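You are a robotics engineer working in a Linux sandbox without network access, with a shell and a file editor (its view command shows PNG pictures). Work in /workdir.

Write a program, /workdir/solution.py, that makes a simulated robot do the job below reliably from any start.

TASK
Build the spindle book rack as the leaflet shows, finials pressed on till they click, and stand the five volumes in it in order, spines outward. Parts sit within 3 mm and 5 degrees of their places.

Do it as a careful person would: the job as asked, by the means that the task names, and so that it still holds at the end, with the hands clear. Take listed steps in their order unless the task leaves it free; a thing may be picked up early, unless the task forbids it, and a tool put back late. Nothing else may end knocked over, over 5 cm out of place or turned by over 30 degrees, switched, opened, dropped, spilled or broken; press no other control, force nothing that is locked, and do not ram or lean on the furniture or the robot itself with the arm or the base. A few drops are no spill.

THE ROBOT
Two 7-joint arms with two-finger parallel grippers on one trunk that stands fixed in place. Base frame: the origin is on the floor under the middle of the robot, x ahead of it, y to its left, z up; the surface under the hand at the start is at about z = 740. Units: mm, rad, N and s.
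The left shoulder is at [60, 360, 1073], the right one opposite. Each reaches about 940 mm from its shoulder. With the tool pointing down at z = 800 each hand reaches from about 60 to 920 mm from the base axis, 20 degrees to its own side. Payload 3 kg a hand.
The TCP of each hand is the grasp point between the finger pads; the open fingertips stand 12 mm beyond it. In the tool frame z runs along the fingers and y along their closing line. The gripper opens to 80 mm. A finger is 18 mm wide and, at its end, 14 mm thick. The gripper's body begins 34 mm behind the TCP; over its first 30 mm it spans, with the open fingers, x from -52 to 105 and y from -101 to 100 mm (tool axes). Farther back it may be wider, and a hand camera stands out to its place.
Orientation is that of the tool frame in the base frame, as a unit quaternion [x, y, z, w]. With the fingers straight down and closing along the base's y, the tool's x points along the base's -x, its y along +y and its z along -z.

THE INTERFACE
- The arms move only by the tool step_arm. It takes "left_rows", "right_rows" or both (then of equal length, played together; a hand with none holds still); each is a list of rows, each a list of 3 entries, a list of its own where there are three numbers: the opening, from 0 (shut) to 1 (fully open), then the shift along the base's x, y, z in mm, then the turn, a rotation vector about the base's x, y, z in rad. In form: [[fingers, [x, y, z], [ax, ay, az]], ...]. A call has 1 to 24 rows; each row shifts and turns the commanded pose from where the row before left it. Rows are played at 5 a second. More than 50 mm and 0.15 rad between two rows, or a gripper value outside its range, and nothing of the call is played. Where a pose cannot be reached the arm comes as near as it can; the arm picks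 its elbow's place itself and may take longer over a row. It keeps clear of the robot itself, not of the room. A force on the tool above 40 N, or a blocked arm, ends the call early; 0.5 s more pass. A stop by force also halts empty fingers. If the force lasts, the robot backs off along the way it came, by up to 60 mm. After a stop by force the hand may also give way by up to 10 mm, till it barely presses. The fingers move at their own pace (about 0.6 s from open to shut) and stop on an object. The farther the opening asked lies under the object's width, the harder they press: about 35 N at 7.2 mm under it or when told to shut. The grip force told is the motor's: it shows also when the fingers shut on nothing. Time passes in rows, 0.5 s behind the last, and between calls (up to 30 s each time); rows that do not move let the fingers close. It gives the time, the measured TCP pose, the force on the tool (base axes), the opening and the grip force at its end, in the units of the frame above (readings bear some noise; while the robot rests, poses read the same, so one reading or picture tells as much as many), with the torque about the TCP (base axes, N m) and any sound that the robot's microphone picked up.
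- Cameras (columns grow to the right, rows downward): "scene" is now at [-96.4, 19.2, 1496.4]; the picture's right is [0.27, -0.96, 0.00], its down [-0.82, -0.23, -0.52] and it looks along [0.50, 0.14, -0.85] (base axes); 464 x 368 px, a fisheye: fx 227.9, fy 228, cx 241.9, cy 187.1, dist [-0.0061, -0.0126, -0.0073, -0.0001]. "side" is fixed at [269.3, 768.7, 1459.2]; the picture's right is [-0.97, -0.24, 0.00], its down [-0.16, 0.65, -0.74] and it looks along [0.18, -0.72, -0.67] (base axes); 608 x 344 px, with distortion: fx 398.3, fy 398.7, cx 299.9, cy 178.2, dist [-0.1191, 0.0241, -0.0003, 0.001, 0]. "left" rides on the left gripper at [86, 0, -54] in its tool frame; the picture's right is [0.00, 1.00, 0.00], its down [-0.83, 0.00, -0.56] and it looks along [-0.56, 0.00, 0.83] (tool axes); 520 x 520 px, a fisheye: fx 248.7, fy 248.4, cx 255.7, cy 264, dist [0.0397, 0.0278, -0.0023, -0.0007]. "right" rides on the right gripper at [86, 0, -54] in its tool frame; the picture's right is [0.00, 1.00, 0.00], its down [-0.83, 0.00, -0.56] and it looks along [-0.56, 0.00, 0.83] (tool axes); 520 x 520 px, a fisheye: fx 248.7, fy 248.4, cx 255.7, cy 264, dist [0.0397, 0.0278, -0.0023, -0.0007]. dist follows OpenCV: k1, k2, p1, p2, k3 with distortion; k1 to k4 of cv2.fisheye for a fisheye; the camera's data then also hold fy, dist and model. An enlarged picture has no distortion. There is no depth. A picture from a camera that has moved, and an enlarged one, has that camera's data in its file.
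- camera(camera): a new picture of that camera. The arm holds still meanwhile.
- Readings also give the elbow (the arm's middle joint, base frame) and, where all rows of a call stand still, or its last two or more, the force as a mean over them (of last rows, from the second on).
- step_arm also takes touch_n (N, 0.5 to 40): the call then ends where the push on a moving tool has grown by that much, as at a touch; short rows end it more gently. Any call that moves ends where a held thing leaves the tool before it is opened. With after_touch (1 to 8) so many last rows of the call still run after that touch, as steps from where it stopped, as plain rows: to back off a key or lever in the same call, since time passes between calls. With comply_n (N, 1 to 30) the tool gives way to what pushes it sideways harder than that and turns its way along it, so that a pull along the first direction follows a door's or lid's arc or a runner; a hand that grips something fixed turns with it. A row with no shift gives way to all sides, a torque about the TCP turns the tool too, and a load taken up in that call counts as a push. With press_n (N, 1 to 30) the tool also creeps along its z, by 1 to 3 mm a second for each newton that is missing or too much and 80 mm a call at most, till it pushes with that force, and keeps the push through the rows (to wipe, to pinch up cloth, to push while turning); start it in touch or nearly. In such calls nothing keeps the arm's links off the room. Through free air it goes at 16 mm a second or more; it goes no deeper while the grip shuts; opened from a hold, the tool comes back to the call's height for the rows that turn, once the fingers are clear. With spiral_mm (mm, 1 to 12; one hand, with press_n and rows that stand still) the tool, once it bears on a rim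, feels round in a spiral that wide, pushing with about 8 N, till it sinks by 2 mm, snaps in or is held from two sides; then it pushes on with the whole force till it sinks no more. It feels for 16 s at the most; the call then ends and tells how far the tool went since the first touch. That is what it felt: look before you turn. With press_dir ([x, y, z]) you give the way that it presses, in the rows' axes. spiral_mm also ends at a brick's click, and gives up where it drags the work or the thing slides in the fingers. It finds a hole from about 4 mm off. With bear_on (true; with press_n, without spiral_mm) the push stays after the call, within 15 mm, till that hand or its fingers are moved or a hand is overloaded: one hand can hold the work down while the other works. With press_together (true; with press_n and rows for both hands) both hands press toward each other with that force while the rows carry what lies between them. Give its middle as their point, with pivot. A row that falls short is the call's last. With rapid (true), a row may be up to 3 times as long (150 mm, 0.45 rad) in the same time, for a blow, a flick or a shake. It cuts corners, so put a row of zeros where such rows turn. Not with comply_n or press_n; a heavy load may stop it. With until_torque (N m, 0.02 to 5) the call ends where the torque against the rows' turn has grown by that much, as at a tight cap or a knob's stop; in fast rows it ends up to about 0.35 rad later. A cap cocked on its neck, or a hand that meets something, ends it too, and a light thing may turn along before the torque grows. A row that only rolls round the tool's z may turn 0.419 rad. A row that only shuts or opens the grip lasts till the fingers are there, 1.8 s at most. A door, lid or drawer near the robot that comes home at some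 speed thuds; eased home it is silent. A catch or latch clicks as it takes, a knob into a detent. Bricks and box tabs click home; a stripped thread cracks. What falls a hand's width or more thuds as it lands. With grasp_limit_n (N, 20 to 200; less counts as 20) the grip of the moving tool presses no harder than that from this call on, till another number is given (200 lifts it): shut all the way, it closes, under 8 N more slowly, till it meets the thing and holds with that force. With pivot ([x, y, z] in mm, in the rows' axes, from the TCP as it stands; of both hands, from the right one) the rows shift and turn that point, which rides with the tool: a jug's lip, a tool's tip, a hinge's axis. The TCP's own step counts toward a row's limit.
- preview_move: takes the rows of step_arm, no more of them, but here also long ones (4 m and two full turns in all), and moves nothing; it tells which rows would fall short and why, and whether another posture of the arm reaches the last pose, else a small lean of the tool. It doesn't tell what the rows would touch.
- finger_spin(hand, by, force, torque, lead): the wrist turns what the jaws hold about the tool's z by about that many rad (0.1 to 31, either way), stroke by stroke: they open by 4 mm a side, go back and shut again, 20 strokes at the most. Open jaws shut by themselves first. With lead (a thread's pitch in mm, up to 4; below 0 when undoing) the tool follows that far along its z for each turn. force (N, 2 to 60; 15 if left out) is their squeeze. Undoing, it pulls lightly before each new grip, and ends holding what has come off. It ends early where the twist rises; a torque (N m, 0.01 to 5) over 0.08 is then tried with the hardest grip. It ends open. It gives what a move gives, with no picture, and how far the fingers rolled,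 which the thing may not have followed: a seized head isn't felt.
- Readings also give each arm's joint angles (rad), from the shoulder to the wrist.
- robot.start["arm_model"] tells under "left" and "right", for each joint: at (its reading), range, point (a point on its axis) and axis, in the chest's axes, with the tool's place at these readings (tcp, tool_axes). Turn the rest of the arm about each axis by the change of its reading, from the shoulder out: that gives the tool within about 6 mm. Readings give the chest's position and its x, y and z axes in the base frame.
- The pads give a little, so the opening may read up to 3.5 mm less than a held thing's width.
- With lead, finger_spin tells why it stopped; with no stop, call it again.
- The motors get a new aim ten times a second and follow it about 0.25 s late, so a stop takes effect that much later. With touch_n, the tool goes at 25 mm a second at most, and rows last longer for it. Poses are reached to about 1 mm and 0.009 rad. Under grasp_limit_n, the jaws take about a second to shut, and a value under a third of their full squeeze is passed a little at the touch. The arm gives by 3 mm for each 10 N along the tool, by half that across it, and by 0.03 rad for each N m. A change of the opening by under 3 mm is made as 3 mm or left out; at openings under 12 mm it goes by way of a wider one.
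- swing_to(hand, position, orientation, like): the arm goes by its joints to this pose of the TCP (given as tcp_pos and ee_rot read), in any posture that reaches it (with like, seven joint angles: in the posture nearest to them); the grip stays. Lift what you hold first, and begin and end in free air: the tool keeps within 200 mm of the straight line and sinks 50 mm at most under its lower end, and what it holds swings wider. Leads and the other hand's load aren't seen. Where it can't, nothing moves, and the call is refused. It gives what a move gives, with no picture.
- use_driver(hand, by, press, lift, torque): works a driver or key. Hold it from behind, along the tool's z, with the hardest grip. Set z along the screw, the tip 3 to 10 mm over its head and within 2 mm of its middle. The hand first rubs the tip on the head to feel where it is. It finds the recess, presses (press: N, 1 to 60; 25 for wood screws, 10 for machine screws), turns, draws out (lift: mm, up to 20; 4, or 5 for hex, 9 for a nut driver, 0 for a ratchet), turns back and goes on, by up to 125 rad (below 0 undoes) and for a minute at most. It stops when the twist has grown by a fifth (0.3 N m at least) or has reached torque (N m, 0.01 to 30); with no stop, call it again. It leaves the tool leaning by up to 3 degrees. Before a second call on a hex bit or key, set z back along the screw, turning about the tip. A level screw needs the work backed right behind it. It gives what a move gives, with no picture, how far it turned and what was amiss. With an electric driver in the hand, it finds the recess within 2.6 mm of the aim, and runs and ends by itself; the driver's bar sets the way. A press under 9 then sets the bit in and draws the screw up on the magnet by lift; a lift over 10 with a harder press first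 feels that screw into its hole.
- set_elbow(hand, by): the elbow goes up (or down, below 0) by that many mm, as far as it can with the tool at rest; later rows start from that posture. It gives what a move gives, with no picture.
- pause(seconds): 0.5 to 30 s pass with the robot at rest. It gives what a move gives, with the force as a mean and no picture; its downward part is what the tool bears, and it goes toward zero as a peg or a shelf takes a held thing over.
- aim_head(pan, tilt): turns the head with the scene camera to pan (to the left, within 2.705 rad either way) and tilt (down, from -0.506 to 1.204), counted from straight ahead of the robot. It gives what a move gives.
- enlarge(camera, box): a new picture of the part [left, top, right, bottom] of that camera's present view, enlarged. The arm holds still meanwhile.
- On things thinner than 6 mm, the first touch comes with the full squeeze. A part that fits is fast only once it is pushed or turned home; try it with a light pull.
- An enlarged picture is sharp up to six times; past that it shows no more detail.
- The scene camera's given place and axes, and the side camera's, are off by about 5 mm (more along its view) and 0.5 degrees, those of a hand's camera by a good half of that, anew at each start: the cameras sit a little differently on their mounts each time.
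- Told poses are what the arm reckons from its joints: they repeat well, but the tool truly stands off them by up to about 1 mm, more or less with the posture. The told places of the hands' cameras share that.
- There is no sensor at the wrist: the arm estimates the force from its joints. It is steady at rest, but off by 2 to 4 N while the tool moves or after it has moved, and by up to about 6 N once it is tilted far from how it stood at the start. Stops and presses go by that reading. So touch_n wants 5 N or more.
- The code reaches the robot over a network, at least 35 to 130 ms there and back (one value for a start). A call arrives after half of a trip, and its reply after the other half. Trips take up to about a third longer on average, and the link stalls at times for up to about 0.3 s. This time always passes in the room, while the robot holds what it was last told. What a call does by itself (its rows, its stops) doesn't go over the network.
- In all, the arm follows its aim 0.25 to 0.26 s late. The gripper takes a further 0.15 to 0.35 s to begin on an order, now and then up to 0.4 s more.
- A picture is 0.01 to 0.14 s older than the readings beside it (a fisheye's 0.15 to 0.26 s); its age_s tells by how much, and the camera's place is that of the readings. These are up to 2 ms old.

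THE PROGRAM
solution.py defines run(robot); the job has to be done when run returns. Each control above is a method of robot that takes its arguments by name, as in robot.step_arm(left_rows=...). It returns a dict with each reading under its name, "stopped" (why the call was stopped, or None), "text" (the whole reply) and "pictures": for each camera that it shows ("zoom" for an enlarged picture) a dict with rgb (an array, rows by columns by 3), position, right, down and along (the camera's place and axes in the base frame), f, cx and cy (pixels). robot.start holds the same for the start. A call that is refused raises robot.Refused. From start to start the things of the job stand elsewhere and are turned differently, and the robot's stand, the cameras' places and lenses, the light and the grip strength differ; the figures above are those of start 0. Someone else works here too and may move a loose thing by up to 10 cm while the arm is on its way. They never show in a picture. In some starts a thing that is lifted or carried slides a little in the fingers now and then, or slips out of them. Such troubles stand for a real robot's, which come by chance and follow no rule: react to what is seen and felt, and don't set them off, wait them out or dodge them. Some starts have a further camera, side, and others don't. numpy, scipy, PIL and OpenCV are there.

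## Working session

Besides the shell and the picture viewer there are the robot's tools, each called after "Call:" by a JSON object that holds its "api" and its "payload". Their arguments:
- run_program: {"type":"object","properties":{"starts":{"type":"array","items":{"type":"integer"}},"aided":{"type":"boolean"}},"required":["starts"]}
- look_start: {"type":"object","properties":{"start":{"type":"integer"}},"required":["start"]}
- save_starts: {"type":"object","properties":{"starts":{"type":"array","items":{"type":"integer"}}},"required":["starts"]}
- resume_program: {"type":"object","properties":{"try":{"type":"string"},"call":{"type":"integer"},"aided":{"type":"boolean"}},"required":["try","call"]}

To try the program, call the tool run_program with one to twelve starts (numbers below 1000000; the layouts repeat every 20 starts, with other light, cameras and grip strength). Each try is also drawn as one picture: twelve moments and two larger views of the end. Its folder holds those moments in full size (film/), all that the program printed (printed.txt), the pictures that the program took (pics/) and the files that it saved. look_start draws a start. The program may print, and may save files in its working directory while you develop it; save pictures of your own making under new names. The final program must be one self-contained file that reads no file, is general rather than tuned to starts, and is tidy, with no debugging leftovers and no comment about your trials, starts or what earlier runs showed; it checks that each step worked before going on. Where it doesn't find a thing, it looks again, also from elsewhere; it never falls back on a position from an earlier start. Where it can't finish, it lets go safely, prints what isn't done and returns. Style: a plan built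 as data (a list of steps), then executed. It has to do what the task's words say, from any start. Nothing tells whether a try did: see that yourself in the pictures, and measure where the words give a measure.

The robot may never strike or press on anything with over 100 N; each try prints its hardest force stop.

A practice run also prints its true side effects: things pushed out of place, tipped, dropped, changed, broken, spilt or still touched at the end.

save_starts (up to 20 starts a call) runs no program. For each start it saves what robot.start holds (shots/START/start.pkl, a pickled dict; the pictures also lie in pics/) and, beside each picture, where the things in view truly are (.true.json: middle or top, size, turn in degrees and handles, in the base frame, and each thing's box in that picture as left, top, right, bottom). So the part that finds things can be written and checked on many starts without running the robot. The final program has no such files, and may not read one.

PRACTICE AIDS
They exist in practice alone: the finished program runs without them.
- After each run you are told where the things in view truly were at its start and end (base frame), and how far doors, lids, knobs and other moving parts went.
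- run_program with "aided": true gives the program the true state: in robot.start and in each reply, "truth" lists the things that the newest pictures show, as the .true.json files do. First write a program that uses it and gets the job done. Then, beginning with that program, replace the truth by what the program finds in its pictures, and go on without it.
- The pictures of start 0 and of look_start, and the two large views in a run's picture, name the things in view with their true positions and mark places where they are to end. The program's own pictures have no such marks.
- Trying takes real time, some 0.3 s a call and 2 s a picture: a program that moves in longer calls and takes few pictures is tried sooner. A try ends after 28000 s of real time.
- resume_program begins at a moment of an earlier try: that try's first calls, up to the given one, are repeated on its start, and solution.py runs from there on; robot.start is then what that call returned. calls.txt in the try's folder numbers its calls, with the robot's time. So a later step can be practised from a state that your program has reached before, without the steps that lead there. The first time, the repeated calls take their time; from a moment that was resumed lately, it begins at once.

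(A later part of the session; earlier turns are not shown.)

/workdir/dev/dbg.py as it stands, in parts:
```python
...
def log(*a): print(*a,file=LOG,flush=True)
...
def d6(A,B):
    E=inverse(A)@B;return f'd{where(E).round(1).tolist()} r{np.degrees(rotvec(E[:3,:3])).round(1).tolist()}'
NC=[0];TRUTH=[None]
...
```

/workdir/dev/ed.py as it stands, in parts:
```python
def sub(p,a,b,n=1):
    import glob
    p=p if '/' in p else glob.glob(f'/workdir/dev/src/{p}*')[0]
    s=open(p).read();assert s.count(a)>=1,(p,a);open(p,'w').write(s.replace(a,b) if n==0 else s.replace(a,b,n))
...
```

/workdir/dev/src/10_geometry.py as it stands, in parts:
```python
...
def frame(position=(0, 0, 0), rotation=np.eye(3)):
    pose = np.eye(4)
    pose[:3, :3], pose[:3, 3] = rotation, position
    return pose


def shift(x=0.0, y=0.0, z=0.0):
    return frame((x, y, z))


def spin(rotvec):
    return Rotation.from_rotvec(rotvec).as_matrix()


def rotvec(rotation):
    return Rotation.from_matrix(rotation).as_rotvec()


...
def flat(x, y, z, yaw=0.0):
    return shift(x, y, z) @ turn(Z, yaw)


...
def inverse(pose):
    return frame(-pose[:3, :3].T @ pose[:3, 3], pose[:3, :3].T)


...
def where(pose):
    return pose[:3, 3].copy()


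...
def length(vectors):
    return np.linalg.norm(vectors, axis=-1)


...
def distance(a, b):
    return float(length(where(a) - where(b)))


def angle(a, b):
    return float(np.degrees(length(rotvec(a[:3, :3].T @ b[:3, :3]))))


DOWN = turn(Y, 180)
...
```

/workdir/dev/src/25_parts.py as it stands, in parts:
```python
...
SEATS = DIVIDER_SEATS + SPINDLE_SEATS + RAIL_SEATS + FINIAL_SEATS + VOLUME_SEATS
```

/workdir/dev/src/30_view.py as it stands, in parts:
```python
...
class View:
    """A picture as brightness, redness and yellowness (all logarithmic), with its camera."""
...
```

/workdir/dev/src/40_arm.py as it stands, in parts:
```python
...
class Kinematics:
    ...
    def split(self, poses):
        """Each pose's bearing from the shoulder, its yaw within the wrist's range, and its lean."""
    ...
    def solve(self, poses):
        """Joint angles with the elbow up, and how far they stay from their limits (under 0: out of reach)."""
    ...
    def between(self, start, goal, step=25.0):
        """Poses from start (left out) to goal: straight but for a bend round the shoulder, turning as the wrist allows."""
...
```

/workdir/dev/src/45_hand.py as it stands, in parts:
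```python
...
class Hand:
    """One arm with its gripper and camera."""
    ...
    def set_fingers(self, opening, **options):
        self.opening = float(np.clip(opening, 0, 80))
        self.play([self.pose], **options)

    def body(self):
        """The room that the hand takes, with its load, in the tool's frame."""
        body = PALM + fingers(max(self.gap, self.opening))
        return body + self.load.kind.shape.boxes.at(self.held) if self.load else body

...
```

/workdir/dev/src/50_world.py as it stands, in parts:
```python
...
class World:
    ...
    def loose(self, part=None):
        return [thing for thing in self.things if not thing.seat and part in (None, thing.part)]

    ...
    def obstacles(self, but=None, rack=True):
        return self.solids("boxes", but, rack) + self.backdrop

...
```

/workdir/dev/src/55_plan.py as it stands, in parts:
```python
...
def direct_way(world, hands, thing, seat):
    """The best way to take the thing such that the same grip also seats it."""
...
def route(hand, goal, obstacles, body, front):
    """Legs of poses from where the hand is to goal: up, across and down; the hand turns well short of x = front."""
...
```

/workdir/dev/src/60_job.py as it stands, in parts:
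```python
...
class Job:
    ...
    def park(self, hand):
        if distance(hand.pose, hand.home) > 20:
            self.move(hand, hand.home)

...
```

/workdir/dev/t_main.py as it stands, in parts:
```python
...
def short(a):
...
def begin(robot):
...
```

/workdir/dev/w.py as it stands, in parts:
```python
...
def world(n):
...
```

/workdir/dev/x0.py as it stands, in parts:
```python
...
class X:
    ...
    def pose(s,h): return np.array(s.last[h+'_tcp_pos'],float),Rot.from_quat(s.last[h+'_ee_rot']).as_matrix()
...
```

```bash
cd /workdir; cat dev/src/30_view.py dev/src/32_fit.py dev/src/34_scan.py; for f in dev/t_main.py dev/t_go.py dev/dbg.py dev/res.py dev/ed.py dev/w.py dev/r.py dev/lg.sh dev/sm.sh dev/build.sh; do echo "#### $f"; cat $f; done
```

```text
# ---------------------------------------------------------------- pictures

def camera_pose(picture):
    axes = np.array([picture["right"], picture["down"], picture["along"]]).T
    return frame(picture["position"], Rotation.from_matrix(axes).as_matrix())


def pixels(lens, local):
    """Where points, given in the camera's own frame, show in a picture with this lens."""
    x, y, z = np.moveaxis(local, -1, 0)
    if lens.get("model") == "fisheye":
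        radius = np.maximum(np.hypot(x, y), 1e-9)
        theta = np.arctan2(radius, z)
        scale = theta * np.polyval([*lens["dist"][::-1], 1], theta ** 2) / radius
    else:
        scale = 1 / np.maximum(z, 1e-3)
    return np.stack([lens["cx"] + lens["f"] * x * scale, lens["cy"] + lens.get("fy", lens["f"]) * y * scale], -1)


class View:
    """A picture as brightness, redness and yellowness (all logarithmic), with its camera."""

    def __init__(self, picture, correction=np.eye(4), blinds=Boxes()):
        self.lens = picture
        self.enlarged = picture.get("model") != "fisheye"
        self.blinds = blinds
        self.correct(correction)
        r, g, b = np.moveaxis(np.log(cv2.GaussianBlur(picture["rgb"].astype(np.float32), (0, 0), 0.7) + 6), -1, 0)
        self.colours = np.dstack([(r + g + b) / 3, r - g, g - b])

    def correct(self, correction):
        self.pose = camera_pose(self.lens) @ correction
        self.eye = where(self.pose)

    def project(self, points):
        return pixels(self.lens, apply(inverse(self.pose), points))

    def covers(self, points, border=3):
        local = apply(inverse(self.pose), points)
        height, width = self.colours.shape[:2]
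        u, v = np.moveaxis(pixels(self.lens, local), -1, 0)
        inside = (u > border) & (u < width - 1 - border) & (v > border) & (v < height - 1 - border)
        return inside & (local[..., 2] > 0.45 * length(local))

    def shows(self, points, screens=Boxes()):
        return self.covers(points) & ~(self.blinds + screens).hide(points, self.eye)

    def colour(self, points):
        """The colours at a list or a grid of points."""
        return self.sample(self.project(points))

    def sample(self, spots):
        grid = spots.reshape(len(spots), -1, 2).astype(np.float32)
        found = cv2.remap(self.colours, grid, None, cv2.INTER_LINEAR, borderMode=cv2.BORDER_REPLICATE)
        return found.reshape(*spots.shape[:-1], 3)


def edge_steps(view, spots, normals, contrasts, reach, keep=6):
    """The strongest steps in colour across each edge: how far out they lie (pixels) and their weights."""
    half = int(np.clip(reach.max(), 6, 70))
    offsets = np.arange(-half - 2, half + 3)
    line = spots[:, None] + offsets[:, None] * normals[:, None]
    along = normals[:, None, ::-1] * (1, -1)
    colours = np.mean([view.sample(line + aside * along) for aside in (-2, 0, 2)], 0)
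    steps = colours[:, :-2] - colours[:, 2:]
    size = length(steps * (1, 2, 2))
    known = contrasts.any(1)[:, None]
    score = np.where(known, np.maximum(np.einsum("nki,ni->nk", steps, contrasts), 0) + 0.25 * size, 0.6 * size)
    before, peak, after = score[:, :-2], score[:, 1:-1], score[:, 2:]
    places = offsets[2:-2] + np.clip(0.5 * (before - after) / np.minimum(before - 2 * peak + after, -1e-6), -0.5, 0.5)
    weights = peak ** 2 / (peak ** 2 + 0.09 ** 2) * (0.6 + 0.4 * np.minimum(peak / 0.4, 1))
    weights *= (peak >= before) & (peak > after) & (np.abs(places) < reach[:, None])
    order = np.argsort(-weights, 1)[:, :keep]
    return np.take_along_axis(places, order, 1), np.take_along_axis(weights, order, 1)


def gather(staging, guess, spread):
    """For every edge that shows: how the unknowns move it, the steps found near it, and how big a mm is there."""
    sightings = staging(guess * spread)
    nudged = [staging((guess + 0.01 * e) * spread) for e in np.eye(len(spread))]
    found = []
    for k, (view, shape, pose, screens) in enumerate(sightings):
        edges = shape.outline(where(inverse(pose)))
        local = moved(edges, pose)
        points = apply(view.pose, local[:, 0])
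        shown = view.covers(points) & ~screens.hide(points, view.eye)
        shown &= length(np.cross(local[:, 1], unit(local[:, 0]))) > 0.25
        if shown.sum() >= 4:
            edges, local = edges[shown], local[shown]
            spots = pixels(view.lens, local[:, 0])
            normals = unit(pixels(view.lens, local[:, 0] + 0.1 * local[:, 1]) - spots)[:, ::-1] * (1, -1)
            outward = pixels(view.lens, local[:, 0] + 0.1 * local[:, 2]) - spots
            normals *= np.where((normals * outward).sum(1) < 0, -1, 1)[:, None]
            slopes = np.stack([((pixels(view.lens, apply(other[k][2], edges[:, 0])) - spots) * normals).sum(1) * 100
                               for other in nudged], 1)
            found.append((view, spots, normals, edges[:, 5], slopes, view.lens["f"] / length(local[:, 0])))
    return found


def adjust(staging, spread):
    """The unknowns that best lay the staged shapes' edges on the pictures, and the share of the edges that are then
    met. staging(unknowns) lists (view, shape, its pose in the camera's frame, what may hide it);
    spread tells how far each unknown is likely to lie from 0."""
    guess, support = np.zeros(len(spread)), 0.0
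    for width, tries in ((1.0, 700), (0.25, 60)):
        found = gather(staging, guess, spread)
        if not found:
            break
        steps = [edge_steps(view, spots, normals, contrasts, 2.6 * width * length(slopes) + 4)
                 for view, spots, normals, contrasts, slopes, _ in found]
        places, weights = (np.concatenate(part).astype(np.float32) for part in zip(*steps))
        contrasts, slopes, scales = (np.concatenate([f[k] for f in found]) for k in (3, 4, 5))
        fine = np.maximum(0.7, 0.3 * scales)
        trust = min(0.5, 40 * len(found) / len(places))

        def meet(changes, blur):
            misses = places - (changes @ slopes.T).astype(np.float32)[..., None]
            return misses, weights * np.exp(-0.5 * (misses / blur[:, None].astype(np.float32)) ** 2)

        def merit(changes, blur):
            met = meet(changes, blur)[1].max(-1)
            return trust * np.log(met + 0.15).sum(1) - 0.5 * ((guess + changes) ** 2).sum(1)

        changes = np.random.default_rng(0).normal(0, width, (tries, len(spread))) * (np.arange(tries) > 0)[:, None]
        rough = np.hypot(fine, 0.2 * width * length(slopes))
        changes = changes[np.argsort(-merit(changes, rough))[:8]]
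        for share in (1, 1, 0.7, 0.7, 0.45, 0.45, 0.25, 0.25, 0.1, 0.1, 0, 0, 0):
            blur = fine + share * (rough - fine)
            misses, met = meet(changes, blur)
            met = trust * met / (met.sum(-1, keepdims=True) + 0.15) / blur[:, None] ** 2
            system = np.einsum("sn,ni,nj->sij", met.sum(-1), slopes, slopes, optimize=True) + np.eye(len(spread))
            changes += np.linalg.solve(system, ((met * misses).sum(-1) @ slopes - guess - changes)[..., None])[..., 0]
        change = changes[np.argmax(merit(changes, fine))]
        guess = guess + change
        known = contrasts.any(1)
        support = float(meet(change[None], 2 * fine)[1].max(-1)[0, known].sum() / max(known.sum(), 12))
    return guess * spread, support


SEEN, GLIMPSED = 0.55, 0.4  # the support from which on a shape counts as found, and as being where it should be


@dataclass
class Match:
    """A pose for a shape, and the share of its edges that the pictures bear out."""
    pose: np.ndarray
    support: float


def best(matches):
    return max(matches, key=lambda match: match.support, default=Match(np.eye(4), 0.0))


def fit(shape, pose, views, spread, screens=Boxes()):
    """Moves a shape onto what the views show. spread holds its doubt: mm along, and degrees about, its own axes."""
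    spread = np.r_[spread[:3], np.radians(spread[3:])]
    free = np.eye(6)[spread > 0]
    cameras = [(view, inverse(view.pose) @ pose, view.blinds + screens) for view in views]

    def staging(unknowns):
        change = nudge(unknowns @ free)
        return [(view, shape, seen @ change, hiding) for view, seen, hiding in cameras]

    unknowns, support = adjust(staging, spread[spread > 0])
    return Match(pose @ nudge(unknowns @ free), support)


def layers(shape):
    """A shape's outline as it shows from above, sorted into level layers of one contrast each."""
    edges = [e for e in shape.outline(np.array([1.0, 1.0, 1e4])) if e[5].any() and abs(e[1, 2]) < 0.8]
    for axis, profile, contrast in shape.turned:
        if axis[2, 2] > 0.9 and profile[-1][0] - profile[0][0] > 20:
            heights, radii = np.transpose(profile)
            for z in np.arange(heights[0] + 4, heights[-1], 12):
                edges += list(moved(patch(circle(np.interp(z, heights, radii), sides=8), z, contrast, 99), axis))
    groups = {}
    for e in edges:
        groups.setdefault((round(e[0, 2] / 6), *e[5]), []).append(e)
    return [np.array(group) for group in groups.values() if len(group) >= 0.04 * len(edges)]


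def slope_field(views, points, contrast):
    """How a colour rises over a level grid of points, as complex numbers up to size 1, averaged over the views."""
    total, weights = 0, 0.1
    for view in views:
        level = (view.colour(points) @ contrast).astype(np.float32)
        slope = (cv2.Sobel(level, cv2.CV_32F, 0, 1) + 1j * cv2.Sobel(level, cv2.CV_32F, 1, 0)) / 4
        some = points[::3, ::3]
        weight = view.shows(some) * (350 / length(some - view.eye)) ** 2
        weight = cv2.resize(weight, level.shape[::-1])
        total, weights = total + weight * slope / np.hypot(np.abs(slope), 0.2), weights + weight
    return total / weights


def scan(shape, views, low, high, period=360.0, count=6, foot=TABLE, cell=3.0):
    """The likeliest upright poses of a shape between the corners low and high, best first."""
    groups = layers(shape)
    radius = max(length(group[:, 0, :2]).max() for group in groups)
    origin = np.subtract(low[:2], radius)
    size = [cv2.getOptimalDFTSize(int((high[k] - low[k] + 2 * radius) / cell) + 1) for k in (0, 1)]
    grid = origin + cell * np.moveaxis(np.indices(size), 0, -1)
    spectra = [fft.fft2(slope_field(views, np.dstack([grid, np.full(size, foot + group[:, 0, 2].mean())]),
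                                    group[0, 5]).astype(np.complex64)) for group in groups]
    yaws = np.arange(0, period, min(20, np.degrees(1.8 * cell / radius)))
    top, top_yaw = np.full(size, -1.0), np.zeros(size)
    for yaw in yaws:
        product = 0
        for group, spectrum in zip(groups, spectra):
            edges = moved(group, turn(Z, yaw))
            template = np.zeros(size, np.complex64)
            np.add.at(template, tuple(np.round(edges[:, 0, :2] / cell).astype(int).T), -unit(edges[:, 2, :2]) @ (1, 1j))
            product = product + spectrum * fft.fft2(template).conj()
        score = fft.ifft2(product).real / sum(map(len, groups))
        top_yaw[score > top] = yaw
        top = np.maximum(top, score)
    top[((grid < low[:2]) | (grid > high[:2])).any(-1)] = -1
    found = []
    for _ in range(count):
        peak = np.unravel_index(np.argmax(top), size)
        found.append(Match(flat(*grid[peak], foot, top_yaw[peak]), float(top[peak])))
        top[length(grid - grid[peak]) < 15] = -1
    return found


#### dev/t_main.py

# ---- dev main
import base64,zlib
def dump_state(job):
    W=job.world
    return dict(call=NC[0],rack=W.rack,leaflet=W.leaflet,things=[(t.part,t.pose,SEATS.index(t.seat) if t.seat else None) for t in W.things],spots=W.spots,
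      holders=[(b.poses,b.halves) for b in (W.holders.boxes,W.holders.cores)],hedges=W.holders.edges,backdrop=(W.backdrop.poses,W.backdrop.halves),
      hands=[dict(correction=h.correction,opening=h.opening,held=h.held,load=W.things.index(h.load) if h.load else None) for h in job.hands],
      extra={k:v for k,v in W.__dict__.items() if k not in('rack','leaflet','things','spots','holders','backdrop')})
def slim(st):
    st={k:v for k,v in st.items() if k not in('text','truth')};st['pictures']={k:{**p,'rgb':np.zeros_like(p['rgb'])} for k,p in st['pictures'].items()};return st
def restore(job,s):
    W=job.world;W.rack=s['rack'];W.leaflet=s['leaflet'];W.spots=s['spots'];W.backdrop=Boxes(*s['backdrop']);W.__dict__.update(s['extra'])
    W.holders=Shape(Boxes(*s['holders'][0]),s['hedges'],cores=Boxes(*s['holders'][1]))
    W.things=[Thing(p,P,None if k is None else SEATS[k]) for p,P,k in s['things']]
    for h,d in zip(job.hands,s['hands']):
        h.correction,h.opening,h.held=d['correction'],d['opening'],d['held'];h.load=None if d['load'] is None else W.things[d['load']]
    NC[0]=s['call']
def short(a):
    if isinstance(a,(Hand,Seat)):return a.name
    if isinstance(a,Thing):return a.part+ps(a.pose)
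    if isinstance(a,Way):
        if a.hand is None:return 'NOWAY'
        _,yaw,lean=a.hand.kinematics.split(a.tool);return f'Way[{a.hand.name} c{a.cost:.1f} {where(a.tool).round().tolist()} yaw{yaw:.0f} lean{np.degrees(lean).round().tolist()[:2]} rel{a.release}]'
    if isinstance(a,np.ndarray) and a.shape==(4,4):return ps(a)
    if isinstance(a,Match):return f'M{ps(a.pose)} s{a.support:.2f}'
    if isinstance(a,(float,np.floating)):return f'{a:.2f}'
    if isinstance(a,(int,str,bool,np.bool_)) or a is None:return str(a)
    if isinstance(a,tuple):return '('+','.join(map(short,a))+')'
    return '.'
DEPTH=[0];VS=[];FITS=[];STATES=[]
def trace(owner,name,after=None):
    f=getattr(owner,name) if owner else globals()[name]
    def g(*a,**k):
        log(' '*DEPTH[0]+f'#{NC[0]} {name}',*[short(x) for x in a if short(x)!='.']);DEPTH[0]+=1;t=time.process_time()
        try: r=f(*a,**k)
        except Trouble as e: log(' '*DEPTH[0]+f'!! {e}');raise
        finally: DEPTH[0]-=1
        t=time.process_time()-t
        if r is not None or after: log(' '*DEPTH[0]+f' ->',short(r),after(r,*a) if after else '',f'({t:.0f}s)' if t>3 and not owner else '')
        return r
    setattr(owner,name,g) if owner else globals().__setitem__(name,g)
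def instrument():
    _look=Hand.look
    def look(self,points=None):
        v=_look(self,points);v.tool=self.pose;v.gap=self.gap;v.hand=self.name;VS.append(v);return v
    Hand.look=look
    _vi=View.__init__
    def vi(self,*a):_vi(self,*a);self.call=NC[0]
    View.__init__=vi
    _fit=fit;_best=best
    def fit2(shape,pose,views,spread,screens=Boxes()):
        m=_fit(shape,pose,views,spread,screens);m.rec=(shape,pose,views,screens)
        if sys._getframe(1).f_code.co_name not in('<genexpr>','<listcomp>','measure_load'): note(m,sys._getframe(1).f_code.co_name)
        return m
    def best2(ms):
        m=_best(ms)
        if hasattr(m,'rec'):note(m,sys._getframe(1).f_code.co_name)
        return m
    def note(m,who):
        shape,pose,views,screens=m.rec
        if len(views)<3 or who=='measure_pin': log(' '*DEPTH[0]+f'{who[-7:]} @{views[-1].call} s{m.support:.2f}',d6(pose,m.pose))
        v=views[-1];e=moved(shape.outline(apply(inverse(m.pose),v.eye)),m.pose);e=e[v.covers(e[:,0])&~(v.blinds+screens).hide(e[:,0],v.eye)]
        FITS.append((v.call,who,m.support,v.project(e[:,0]).astype(np.float32),e[:,5].any(1)))
    _mr=match_resting
    def match_resting2(shape,pose,views,screens):
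        m=_mr(shape,pose,views,screens);m.rec=(shape,pose,views,screens);note(m,'resting');return m
    globals()['match_resting']=match_resting2
    globals()['fit']=fit2;globals()['best']=best2
    def tdiff(name,shape,P):
        c=(shape.boxes.at(P).corners().max(0)+shape.boxes.at(P).corners().min(0))/2
        ts=[t for t in TRUTH[0] or [] if t['name']==name]
        if not ts:return ''
        t=min(ts,key=lambda t:length(t['centre']-c))
        return f"T{(t['centre']-c).round(1).tolist()} y{wrap(t['yaw']-heading(P),90):.0f} t{t['tilt']}"
    def after(owner,name,g):
        f=getattr(owner,name)
        def h(*a,**k):
            r=f(*a,**k);x=g(*a)
            if x:LOG.seek(LOG.tell()-1);log('',x)
            return r
        setattr(owner,name,h)
    _ml=Hand.measure_load
    def ml(h,v):
        old=h.held;_ml(h,v);shape=h.load.kind.shape
        m=_fit(shape,h.load_pose(),[v],(.01,)*6);m.rec=(shape,h.pose@old,[v],Boxes());note(m,'load')
    Hand.measure_load=ml
    after(Hand,'measure_load',lambda h,*a:tdiff(h.load.part,h.load.kind.shape,h.load_pose()))
    after(Job,'measure_rack',lambda j,*a:tdiff('rack base',BASE,j.world.rack))
    after(Job,'inspect',lambda j,h,seat:tdiff(seat.part,KINDS[seat.part].shape,j.world.rack@seat.pose))
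    for n in TRACED:
        if hasattr(Job,n):trace(Job,n,(lambda r,job,hand,*a:f'F{hand.force.round(1).tolist()} gap{hand.gap}') if n in('insert',) else (lambda r,job,th,way,*a:f'gap{way.hand.gap}') if n=='grasp' else None)
        elif n in globals():trace(None,n)
TRACED='press push_on survey clear make_room install relocate grasp bring aim insert inspect watch_rack roomy_pose detour press_home recover look_round check slide push tamp'.split()
def begin(robot):
    instrument();spy=Spy(robot);R=globals().get('RESUME')
    if R:
        R=pickle.loads(zlib.decompress(base64.b64decode(R)));now=spy.start;spy.start=R['start']
    job=Job(spy)
    if R:
        restore(job,R['state'])
        for h in job.hands:h.read(now)
    return job
def mark(job,name):
    if job.world.rack is not None: STATES.append((name,dump_state(job)))
def finish(job):
    mark(job,'end')
    vs=[dict(pic={**v.lens,'rgb':None},pose=v.pose,bp=v.blinds.poses,bh=v.blinds.halves,call=v.call,tool=v.tool,gap=v.gap,hand=v.hand,png=cv2.imencode('.jpg',v.lens['rgb'],[1,97])[1].tobytes()) for v in VS]
    pickle.dump(dict(views=vs,fits=FITS,states=STATES,start=slim(job.robot.start)),open('rec.pkl','wb'))
#### dev/t_go.py
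def run(robot):
    job=begin(robot);t=time.time()
    steps=[('survey',job.survey),('clear',job.clear),('room',job.make_room)]+[(s.name,lambda s=s:job.install(s)) for s in SEATS]
    try:
        for name,f in steps:
            if name==globals().get('UNTIL'):break
            if globals().get('FROM') and name!=FROM and not STATES: continue
            mark(job,name);job.attempt(f)
    except Exception: print(traceback.format_exc()[-300:])
    print(round(time.time()-t),'s');finish(job)
#### dev/dbg.py

# ---- dev instrumentation
import pickle,time,traceback,sys
np.set_printoptions(precision=1,suppress=True,linewidth=170)
LOG=open('log.txt','w')
def log(*a): print(*a,file=LOG,flush=True)
def ps(P): return f'({P[0,3]:.1f},{P[1,3]:.1f},{P[2,3]:.1f}|{heading(P):.1f})'
def d6(A,B):
    E=inverse(A)@B;return f'd{where(E).round(1).tolist()} r{np.degrees(rotvec(E[:3,:3])).round(1).tolist()}'
NC=[0];TRUTH=[None]
class Spy:
    def __init__(s,r): s.r=r;s.start=r.start;s.Refused=r.Refused
    def __getattr__(s,k):
        f=getattr(s.r,k)
        def g(**kw):
            NC[0]+=1;r=f(**kw)
            if r.get('truth'):TRUTH[0]=r['truth']
            for p in (r.get('pictures') or {}).values(): p['call']=NC[0]
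            opts={a:b for a,b in kw.items() if not a.endswith('rows') and a not in('box','camera')}
            if r.get('stopped') or 'heard' in r['text'] or 'press_n' in kw: log(f'   #{NC[0]}',k,opts,'STOP',r.get('stopped'),'SOUND',r.get('heard'),r['text'][r['text'].find('heard'):][:40] if 'heard' in r['text'] else '')
            return r
        return g
#### dev/res.py
# res.py RUN STEPNAME -> dev/resume.py with the embedded state; prints the call number
import pickle,glob,sys,zlib,base64
run=sorted(glob.glob(f'/workdir/runs/{sys.argv[1]}*'))[-1];d=pickle.load(open(run+'/rec.pkl','rb'))
s=[s for n,s in d['states'] if n==sys.argv[2]][-1]
open('/workdir/dev/resume.py','w').write(f"RESUME={base64.b64encode(zlib.compress(pickle.dumps(dict(state=s,start=d['start']))))!r}\nFROM={sys.argv[2]!r}\n")
print(run.split('/')[-1],s['call'])
#### dev/ed.py
def sub(p,a,b,n=1):
    import glob
    p=p if '/' in p else glob.glob(f'/workdir/dev/src/{p}*')[0]
    s=open(p).read();assert s.count(a)>=1,(p,a);open(p,'w').write(s.replace(a,b) if n==0 else s.replace(a,b,n))
def between(p,a,b,new):
    import glob
    p=p if '/' in p else glob.glob(f'/workdir/dev/src/{p}*')[0]
    s=open(p).read();i=s.index(a);j=s.index(b,i) if b else len(s);open(p,'w').write(s[:i]+new+s[j:])
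#### dev/w.py
# offline worlds built from truth
from d import *
WS=pickle.load(open('/workdir/tmp/worlds.pkl','rb'))
class Rob: pass
def world(n):
    w=WS[n];r=Rob();r.start=w['start'];hands=[Hand(r,'right'),Hand(r,'left')];W=World();d=w
    W.rack=tp(T(d,'rack base')[0])
    for t in w['truth']:
        if t['name'] in KINDS:W.things.append(Thing(t['name'],tp(t)@turn(Z,90 if t['name']=='short rail' else 0)))
    W.things.append(Thing('purple volume',W.loose('blue volume')[0].pose@shift(-66)))
    def ground(ts,yaw):
        c=np.mean([where(t.pose) for t in ts],0);return flat(c[0],c[1],740,heading(ts[0].pose)+yaw)
    G=W.loose('yellow volume')[0].pose@shift(0,-68,-6)
    W.holders=HOLDERS['divider'][0].at(ground(W.loose('divider'),0))+HOLDERS['spindle'][0].at(ground(W.loose('spindle'),90))+HOLDERS['volume'][0].at(G)
    sx=np.mean([t.pose[0,3] for t in W.loose('spindle')]);Tx=50*round((sx-590)/50)
    ly=np.mean([t.pose[1,3] for t in W.loose('spindle')])+250
    W.leaflet=flat(631+Tx,ly,740);W.backdrop=LEAFLET.boxes.at(W.leaflet)+WALL.boxes.at(W.leaflet@shift(100))
    k=0
    for P in w['fin']:
        if FINIAL.boxes.gaps(P@ON_ITS_SIDE,W.obstacles())[0]>0: W.things.append(Thing('finial',P@ON_ITS_SIDE))
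    W.spots=np.array([(x,y) for x in np.arange(300+Tx,700+Tx,30) for y in np.arange(-650,ly+200,30)])
    return W,hands
#### dev/r.py
from sv import *
import os
def rd(tag):
    g=sorted(glob.glob(f'/workdir/runs/{tag}*'));return g[-1]
def rec(tag):
    d=pickle.load(open(rd(tag)+'/rec.pkl','rb'));d['V']={}
    class L(dict):
        def __missing__(s,c):
            x=next(x for x in d['views'] if x['call']==c)
            x['pic']['rgb']=cv2.imdecode(np.frombuffer(x['png'],np.uint8),1)
            v=View(x['pic'],np.eye(4),Boxes(x['bp'],x['bh']));v.pose=x['pose'];v.eye=where(v.pose);v.tool=x['tool'];v.gap=x['gap'];v.call=c;v.hand=x['hand'];s[c]=v;return v
    d['V']=L();return d
def overlay(d,c,gain=1.4,dots=True):
    im=np.clip(d['V'][c].lens['rgb'][:,:,::-1]*float(gain),0,255).astype(np.uint8).copy();k=0
    for call,who,s,pts,known in d['fits']:
        if call==c:
            col=[(0,255,0),(255,0,255),(0,255,255)][k%3];k+=1
            if dots:
                for p,kn in zip(pts,known): cv2.circle(im,tuple((p*8).round().astype(int).tolist()),8,col if kn else(255,255,0),-1,cv2.LINE_AA,3)
            cv2.putText(im,f'{who} {s:.2f}',(4,16+16*k),0,.5,col)
    cv2.putText(im,f'#{c}',(4,16),0,.55,(255,255,255),2);return im
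def mkworld(d,name):
    s=[s for n,s in d['states'] if n==name][-1] if isinstance(name,str) else d['states'][name][1]
    class R:start=d['start']
    W=World();hands=[Hand(R,'right'),Hand(R,'left')]
    W.rack=s['rack'];W.leaflet=s['leaflet'];W.spots=s['spots'];W.backdrop=Boxes(*s['backdrop']);W.__dict__.update(s['extra'])
    W.holders=Shape(Boxes(*s['holders'][0]),s['hedges'],cores=Boxes(*s['holders'][1]))
    W.things=[Thing(p,P,None if k is None else SEATS[k]) for p,P,k in s['things']]
    for h,x in zip(hands,s['hands']): h.correction=x['correction']
    return W,hands
def wmap(W,size=500): return topmap(dict(spots=W.spots,holders=(W.holders.boxes.poses,W.holders.boxes.halves),backdrop=(W.backdrop.poses,W.backdrop.halves),rack=W.rack,things=[(t.part,t.pose) for t in W.things]),size=size)
if __name__=='__main__':
    ims=[]
    for a in sys.argv[1:]:
        if '_' in a: d=rec(a)
        elif a.startswith('map'): ims.append(cv2.resize(wmap(mkworld(d,int(a[3:] or -1))[0],720),(520,360),interpolation=cv2.INTER_AREA))
        elif a.endswith('n'): ims.append(overlay(d,int(a[:-1]),dots=False))
        else: ims.append(overlay(d,int(a)))
    mont(ims,'/workdir/tmp/o.png',min(len(ims),3))
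#### dev/lg.sh
#!/bin/bash
# lg.sh RUN FROMPATTERN [lines] : condensed log
sed -n "/$2/,\$p" /workdir/runs/$1*/log.txt | grep -v -E 'watch_rack|-> True| aim | insert | bring | inspect [lr]' | sed 's/; the commanded pose.*SOUND/ SOUND/; s/the force on the tool changed by as much as was asked/TOUCH/' | head -${3:-60} | cut -c1-${4:-160}
#### dev/sm.sh
#!/bin/bash
# sm.sh RUN : troubles and stops with the step they came in
for d in /workdir/runs/$1*; do echo "== $(basename $d) $(tail -1 $d/printed.txt | cut -c1-80)"; awk '/^#[0-9]+ [a-z_]+/{step=$0} /!!/{m=$0; sub(/^ */,"",m); if(m!=last||step!=ls)print substr(step,1,40) " | " substr(m,1,120); last=m; ls=step}' $d/log.txt | head -${2:-12}; done
#### dev/build.sh
#!/bin/bash
# build.sh [tail files]: sources + optional dev tail -> solution.py
cd /workdir; cat dev/src/*.py "$@" > solution.py; python3 -m py_compile solution.py && wc -l solution.py
```

```bash
cd /workdir; cat dev/d.py | head -30; cat tmp/t9.py; ls -d runs/* | tail -5; for d in runs/02[6-9]*; do echo $d $(tail -1 $d/printed.txt) $(wc -l < $d/calls.txt) $(tail -1 $d/calls.txt | cut -c1-60); done; cd dev; python3 -c "
from w import *
W,h=world(0);k=h[0].kinematics
print(k.points.round(),k.axes.round(2),k.low,k.high,k.zero,k.tool.round(2))
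"
```

```text
import pickle,glob,sys,cv2,numpy as np
exec(''.join(open(f).read() for f in sorted(glob.glob('/workdir/dev/src/*.py'))))
np.set_printoptions(precision=2,suppress=True,linewidth=170)
def datasets():
    for f in sorted(glob.glob('/workdir/runs/01[01]_*/data.pkl')):
        d=pickle.load(open(f,'rb'));d['n']=int(f.split('start')[1].split('/')[0]);yield d
def T(d,n): return [t for t in d['truth'] if t['name']==n]
def tp(t): return flat(*t['centre'][:2],t['foot_top_z'][0],t['yaw'])
def V(x,corr=np.eye(4)): return View(x['pic'],corr,(PALM.grown(-1)[:1]+fingers(x['gap']).grown(.7)).at(x['pose']))
def views(d,tags,hand=None): return [V(x) for x in d['data'] if x['tag'] in tags and hand in(None,x['hand'])]
def mont(ims,out,cols):
    h=max(i.shape[0] for i in ims);w=max(i.shape[1] for i in ims)
    ims=[np.pad(i,((0,h-i.shape[0]),(0,w-i.shape[1]),(0,0))) for i in ims]
    while len(ims)%cols: ims.append(ims[0]*0)
    cv2.imwrite(out,np.vstack([np.hstack(ims[i:i+cols]) for i in range(0,len(ims),cols)]))
def draw(v,shape,pose,gain=1.5,scale=1,screens=Boxes(),im=None,col=None):
    if im is None:
        im=np.clip(v.lens['rgb'][:,:,::-1]*float(gain),0,255).astype(np.uint8)
        im=cv2.resize(im,None,fx=scale,fy=scale,interpolation=cv2.INTER_CUBIC)
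    e=moved(shape.outline(apply(inverse(pose),v.eye)),pose)
    e=e[v.covers(e[:,0])&~(v.blinds+screens).hide(e[:,0],v.eye)]
    for x in e:
        p=(v.project(x[0])+.5)*scale-.5
        cv2.circle(im,tuple((p*8).round().astype(int).tolist()),6,col or((0,255,0) if x[5].any() else(255,255,0)),-1,cv2.LINE_AA,3)
    return im
def residuals(shape,pose,vs,screens=Boxes(),rng=2.0):
    """per shape-edge-point list of (point,out,offset mm along image normal,weight)"""
    out=[]
    for v in vs:
        e=shape.outline(apply(inverse(pose),v.eye));w=moved(e,pose)
import sys;sys.path.insert(0,'/workdir/dev')
from r import *
d=rec('029');W,(R,L)=mkworld(d,'end')
R.pose=d['views'][-1]['tool'];R.gap=R.opening=26;K=R.kinematics
obs=W.obstacles()+R.other_arm;body=R.body()
print(ps(R.pose),K.split(R.pose))
for h in CLEAR_HEIGHTS:
    a=shift(z=max(0,h-body.lowest(R.pose)))@R.pose
    P=np.array(K.between(R.pose,a)+K.between(a,R.home,35));ang,sp=K.solve(P)
    print(sp.round(2));print(body.gaps(P,obs).round());print(K.link_gaps(ang,obs).round())
print(np.c_[P[:,:3,3],ang].round(2)[::3])
runs/025_start44
runs/026_start44
runs/027_start44
runs/028_start44
runs/029_start44
runs/026_start44 81 s 352 352 583.5 s enlarge
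runs/027_start44 84 s 391 391 672.2 s enlarge
runs/028_start44 119 s 421 421 681.1 s camera
runs/029_start44 128 s 458 458 754.5 s step_arm
[[  60. -360. 1073.]
 [  60. -360. 1073.]
 [ 160. -298. 1366.]
 [ 235. -278. 1336.]
 [ 596. -179. 1218.]
 [ 596. -179. 1218.]
 [ 682. -158. 1111.]] [[ 0.    0.    1.  ]
 [-0.53  0.85  0.  ]
 [ 0.32  0.2   0.93]
 [-0.29  0.95 -0.1 ]
 [ 0.84  0.21 -0.49]
 [-0.24  0.97  0.  ]
 [-0.   -0.   -1.  ]] [-2.86 -1.73 -2.86  0.1  -2.86 -0.58 -3.65] [2.86 1.73 2.86 3.04 2.86 3.12 2.08] [ 0.56  0.38 -0.28  1.72  0.12  1.06  0.24] [[  -1.     0.    -0.   681.6]
 [   0.     1.    -0.  -158.1]
 [   0.    -0.    -1.  1011. ]
 [   0.     0.     0.     1. ]]
```

```bash
cd /workdir/dev; cat > /tmp/e.py <<'E'
from ed import *
between('40','    def between(self',None,'''    def between(self, start, goal, step=25.0):
        """Poses from start (left out) to goal. The wrist goes straight but for a bend round the shoulder."""
        wrist = shift(z=-207)
        _, yaws, leans = self.split(np.array([start, goal]))
        points = np.linspace(where(start @ wrist), where(goal @ wrist), 100) - self.shoulder
        radii = length(points[:, :2])
        points[:, :2] *= np.maximum(1, min(370, radii[0], radii[-1]) / radii)[:, None]
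        walked = np.cumsum(length(np.diff(points, axis=0, prepend=points[:1])) + 1e-6)
        yawing, leaning = np.radians(yaws[1] - yaws[0]), length(leans[1] - leans[0])
        count = int(max(walked[-1], distance(start, goal), 280 * np.hypot(yawing, leaning)) / step) + 1
        return [flat(*[np.interp(share * walked[-1], walked, values) for values in (points + self.shoulder).T],
                     yaws[0] + share * (yaws[1] - yaws[0]))
                @ frame(rotation=spin(leans[0] + share * (leans[1] - leans[0]))) @ DOWN @ inverse(wrist)
                for share in np.arange(1, count + 1) / count]


''')
E
PYTHONPATH=. python3 /tmp/e.py; tail -5 src/40_arm.py; head -5 src/45_hand.py; python3 ../tmp/t9.py | head -12
```

```text
                     yaws[0] + share * (yaws[1] - yaws[0]))
                @ frame(rotation=spin(leans[0] + share * (leans[1] - leans[0]))) @ DOWN @ inverse(wrist)
                for share in np.arange(1, count + 1) / count]


class Trouble(Exception):
    """A step did not go as planned."""


class Hand:
(443.8,99.7,895.1|-100.3) (np.float64(50.12706824719578), np.float64(79.45220808529646), array([-0.01, -0.79,  0.  ]))
[0.83 0.82 0.74 0.67 0.6  0.53 0.49 0.45 0.4  0.35 0.31 0.28 0.27 0.26 0.25 0.25 0.25 0.25 0.26 0.26 0.27 0.27 0.28 0.29 0.3  0.32 0.35]
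[21. 37. 40. 40. 40. 40. 40. 40. 40. 40. 40. 40. 40. 40. 40. 40. 40. 40. 40. 40. 40. 40. 40. 40. 40. 40. 40.]
[146. 161. 163. 169. 179. 193. 206. 222. 231. 232. 241. 243. 244. 248. 256. 266. 279. 295. 313. 334. 357. 382. 403. 421. 440. 456. 451.]
[0.83 0.81 0.8  0.79 0.7  0.62 0.54 0.46 0.42 0.38 0.34 0.31 0.29 0.28 0.27 0.27 0.26 0.26 0.27 0.27 0.27 0.27 0.28 0.28 0.29 0.3  0.31 0.32 0.35]
[24. 40. 40. 40. 40. 40. 40. 40. 40. 40. 40. 40. 40. 40. 40. 40. 40. 40. 40. 40. 40. 40. 40. 40. 40. 40. 40. 40. 40.]
[149. 167. 186. 204. 204. 209. 217. 227. 237. 243. 239. 241. 245. 243. 244. 248. 256. 266. 279. 295. 313. 334. 357. 382. 407. 426. 445. 455. 451.]
[[ 443.8    99.7   914.4     0.89    0.29    0.01    2.21    1.81    0.34   -2.19]
 [ 443.8    99.7   972.31    0.89    0.16    0.01    2.25    1.58    0.33   -1.94]
 [ 446.45  -20.92  973.81    0.84   -0.03   -0.      2.5     1.61    0.14   -1.79]
 [ 491.12 -145.82  980.33    0.62   -0.15   -0.03    2.66    1.15    0.08   -1.27]
 [ 519.68 -279.04  983.3     0.27   -0.22   -0.03    2.75    0.58    0.13   -0.73]
```

```bash
cd /workdir; python3 dev/res.py 029 'front right finial'; dev/build.sh dev/dbg.py dev/t_main.py dev/resume.py dev/t_go.py
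```

```text
029_start44 451
1836 solution.py
```

Call:
{"api": "resume_program", "payload": {"try": "029_start44", "call": 451, "aided": true}}

```text
start 44: the program ran to its end; ended at 765 s after 6 calls; force stops 0; side effects: none; picture: runs/030_start44/film.png
truly, at the start (base frame, mm): rack base middle [531.0, 10.0, 757.0], turned -86.0 degrees; spindle middle [597.0, -169.0, 796.0], turned -6.0 degrees; spindle middle [592.0, -219.0, 796.0], turned -6.0 degrees; spindle middle [587.0, -268.0, 796.0], turned -6.0 degrees; spindle middle [582.0, -318.0, 796.0], turned -6.0 degrees; long rail middle [408.0, 46.0, 747.0], turned -85.0 degrees; short rail middle [321.0, 140.0, 747.0], turned 169.0 degrees; short rail middle [302.0, -346.0, 747.0], turned -7.0 degrees; divider middle [459.0, -204.0, 784.0], turned -90.0 degrees; divider middle [459.0, -252.0, 784.0], turned -90.0 degrees; divider middle [459.0, -300.0, 784.0], turned -90.0 degrees; divider middle [459.0, -348.0, 784.0], turned -90.0 degrees; red volume middle [557.0, 336.0, 817.0], turned -89.0 degrees; blue volume middle [424.0, 234.0, 817.0], turned -89.0 degrees; yellow volume middle [559.0, 270.0, 817.0], turned -89.0 degrees; green volume middle [561.0, 204.0, 817.0], turned -89.0 degrees
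truly, at the end (base frame, mm): rack base middle [508.0, 9.0, 757.0], turned -86.0 degrees; spindle middle [459.0, -97.0, 808.0], turned 19.0 degrees; spindle middle [445.0, 106.0, 808.0], turned 34.0 degrees; spindle middle [571.0, -89.0, 808.0], turned 19.0 degrees; spindle middle [557.0, 114.0, 808.0], turned 34.0 degrees; long rail middle [564.0, 13.0, 839.0], turned -86.0 degrees; short rail middle [502.0, 110.0, 839.0], turned -86.0 degrees; short rail middle [515.0, -93.0, 839.0], turned -86.0 degrees; divider middle [495.0, 68.0, 796.0], turned -86.0 degrees; divider middle [498.0, 28.0, 796.0], turned -86.0 degrees; divider middle [501.0, -11.0, 796.0], turned -86.0 degrees; divider middle [503.0, -51.0, 796.0], turned -86.0 degrees; red volume middle [557.0, 336.0, 817.0], turned -89.0 degrees; blue volume middle [424.0, 234.0, 817.0], turned -89.0 degrees; yellow volume middle [559.0, 270.0, 817.0], turned -89.0 degrees; green volume middle [561.0, 204.0, 817.0], turned -89.0 degrees
g
    NC[0]+=1;r=f(**kw)
               ~^^^^^^
           ~~~~~~~~~~~~^^
Refused: row 1 steps farther than a row can; nothing moved

4 s
```

```bash
cd /workdir; cat runs/030*/log.txt | cut -c1-200; tail -9 runs/030*/calls.txt | cut -c1-200; sed -n 445,458p runs/029*/calls.txt | cut -c1-200
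```

```text
#451 install front right finial
 #451 grasp finial(389.3,-413.9,748.1|150.1) Way[left c8.3 [372.0, -404.0, 755.0] yaw-210 lean[0.0, 42.0] rel0.0]
448 744.8 s step_arm
449 746.1 s step_arm
450 747.2 s pause
451 747.2 s enlarge
452 748.1 s step_arm
453 753.4 s step_arm
454 755.4 s step_arm
455 760.8 s step_arm
456 764.9 s step_arm
445 738.4 s step_arm
446 740.6 s step_arm
447 743.1 s step_arm
448 744.8 s step_arm
449 746.1 s step_arm
450 747.2 s pause
451 747.2 s enlarge
452 748.2 s step_arm
453 749.7 s step_arm
454 750.5 s step_arm
455 751.5 s step_arm
456 752.5 s step_arm
457 753.5 s step_arm
458 754.5 s step_arm
```

```bash
cd /workdir/dev; cat > /tmp/e.py <<'E'
from ed import *
sub('/workdir/dev/t_main.py',"    _vi=View.__init__","""    _play=Hand.play
    def play(self,poses,**o):
        a0=self.angles;r=_play(self,poses,**o)
        if poses and not r and (distance(self.pose,poses[-1])>4 or angle(self.pose,poses[-1])>2.5) and not o:
            log(f'   #{NC[0]} OFF',self.name,d6(poses[-1],self.pose),'q',[round(float(x),2) for x in self.angles],'plan',[round(float(x),2) for x in self.kinematics.solve(poses[-1])[0][0]],self.reply['text'][:150].replace('\\n',' '))
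        return r
    Hand.play=play
    _vi=View.__init__""")
E
PYTHONPATH=. python3 /tmp/e.py; cd ..; dev/build.sh dev/dbg.py dev/t_main.py dev/resume.py dev/t_go.py
```

```text
1843 solution.py
```

Call:
{"api": "resume_program", "payload": {"try": "029_start44", "call": 451, "aided": true}}

```text
start 44: the program ran to its end; ended at 765 s after 6 calls; force stops 0; side effects: none; picture: runs/031_start44/film.png
truly, at the start (base frame, mm): rack base middle [531.0, 10.0, 757.0], turned -86.0 degrees; spindle middle [597.0, -169.0, 796.0], turned -6.0 degrees; spindle middle [592.0, -219.0, 796.0], turned -6.0 degrees; spindle middle [587.0, -268.0, 796.0], turned -6.0 degrees; spindle middle [582.0, -318.0, 796.0], turned -6.0 degrees; long rail middle [408.0, 46.0, 747.0], turned -85.0 degrees; short rail middle [321.0, 140.0, 747.0], turned 169.0 degrees; short rail middle [302.0, -346.0, 747.0], turned -7.0 degrees; divider middle [459.0, -204.0, 784.0], turned -90.0 degrees; divider middle [459.0, -252.0, 784.0], turned -90.0 degrees; divider middle [459.0, -300.0, 784.0], turned -90.0 degrees; divider middle [459.0, -348.0, 784.0], turned -90.0 degrees; red volume middle [557.0, 336.0, 817.0], turned -89.0 degrees; blue volume middle [424.0, 234.0, 817.0], turned -89.0 degrees; yellow volume middle [559.0, 270.0, 817.0], turned -89.0 degrees; green volume middle [561.0, 204.0, 817.0], turned -89.0 degrees
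truly, at the end (base frame, mm): rack base middle [508.0, 9.0, 757.0], turned -86.0 degrees; spindle middle [459.0, -97.0, 808.0], turned 19.0 degrees; spindle middle [445.0, 106.0, 808.0], turned 34.0 degrees; spindle middle [571.0, -89.0, 808.0], turned 19.0 degrees; spindle middle [557.0, 114.0, 808.0], turned 34.0 degrees; long rail middle [564.0, 13.0, 839.0], turned -86.0 degrees; short rail middle [502.0, 110.0, 839.0], turned -86.0 degrees; short rail middle [515.0, -93.0, 839.0], turned -86.0 degrees; divider middle [495.0, 68.0, 796.0], turned -86.0 degrees; divider middle [498.0, 28.0, 796.0], turned -86.0 degrees; divider middle [501.0, -11.0, 796.0], turned -86.0 degrees; divider middle [503.0, -51.0, 796.0], turned -86.0 degrees; red volume middle [557.0, 336.0, 817.0], turned -89.0 degrees; blue volume middle [424.0, 234.0, 817.0], turned -89.0 degrees; yellow volume middle [559.0, 270.0, 817.0], turned -89.0 degrees; green volume middle [561.0, 204.0, 817.0], turned -89.0 degrees
g
    NC[0]+=1;r=f(**kw)
               ~^^^^^^
           ~~~~~~~~~~~~^^
Refused: row 1 steps farther than a row can; nothing moved

5 s
```

```bash
cd /workdir; cat runs/031*/log.txt | cut -c1-400
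```

```text
#451 install front right finial
 #451 grasp finial(389.3,-413.9,748.1|150.1) Way[left c8.3 [372.0, -404.0, 755.0] yaw-210 lean[0.0, 42.0] rel0.0]
   #456 OFF left d[-37.8, -99.9, -41.1] r[11.1, -2.4, -12.5] q [0.75, 0.67, 0.55, 1.71, -1.35, 0.87, -1.28] plan [1.26, 0.87, -0.06, 1.33, -0.9, 0.53, -1.73] time_s: 764.9 left_tcp_pos: [373.3, -289.5, 915.0] left_ee_rot: [0.934, -0.108, 0.338, 0.038] left_contact_force: [1.9, -0.2, -0.5] left_ft_torque: [0
```

```bash
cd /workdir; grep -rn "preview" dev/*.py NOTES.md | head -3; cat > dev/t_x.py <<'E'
def run(robot):
    job=begin(robot);R,L=job.hands;W=job.world
    seat=SEATS[14];th=W.loose('finial')[0];way=direct_way(W,job.hands,th,seat);log(short(way))
    job.park(R)
    goal=shift(z=40)@way.tool;L.set_fingers(29)
    legs=route(L,goal,W.obstacles()+L.other_arm,L.body(),W.leaflet[0,3])
    P=[p for leg in legs for p in leg];log(len(P))
    ang,sp=L.kinematics.solve(np.array(P))
    S=P[::-2][::-1]
    rows=[[0.4,(where(b)-where(a)).tolist(),rotvec(b[:3,:3]@a[:3,:3].T).tolist()] for a,b in zip([L.pose,*S],S)]
    t=time.time();r=robot.preview_move(left_rows=rows);log(time.time()-t,{k:v for k,v in r.items() if k!='pictures'})
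    for i in range(0,len(P),5):
        L.play(P[i:i+5]);j=min(i+4,len(P)-1);log(where(P[j]),distance(L.pose,P[j]).__round__(1),L.angles.round(2).tolist(),ang[j].round(2).tolist(),L.reply['left_elbow'])
        if distance(L.pose,P[j])>15:break
    log(L.reply['text'])
    r=robot.preview_move(left_rows=[[.4,(where(goal)-where(L.pose)).tolist(),rotvec(goal[:3,:3]@L.pose[:3,:3].T).tolist()]]);log(r['text'])
    r=robot.swing_to(hand='left',position=where(shift(z=100)@goal).tolist(),orientation=Rotation.from_matrix(goal[:3,:3]).as_quat().tolist());log(r['text'])
E
dev/build.sh dev/dbg.py dev/t_main.py dev/resume.py dev/t_x.py
```

```text
1850 solution.py
```

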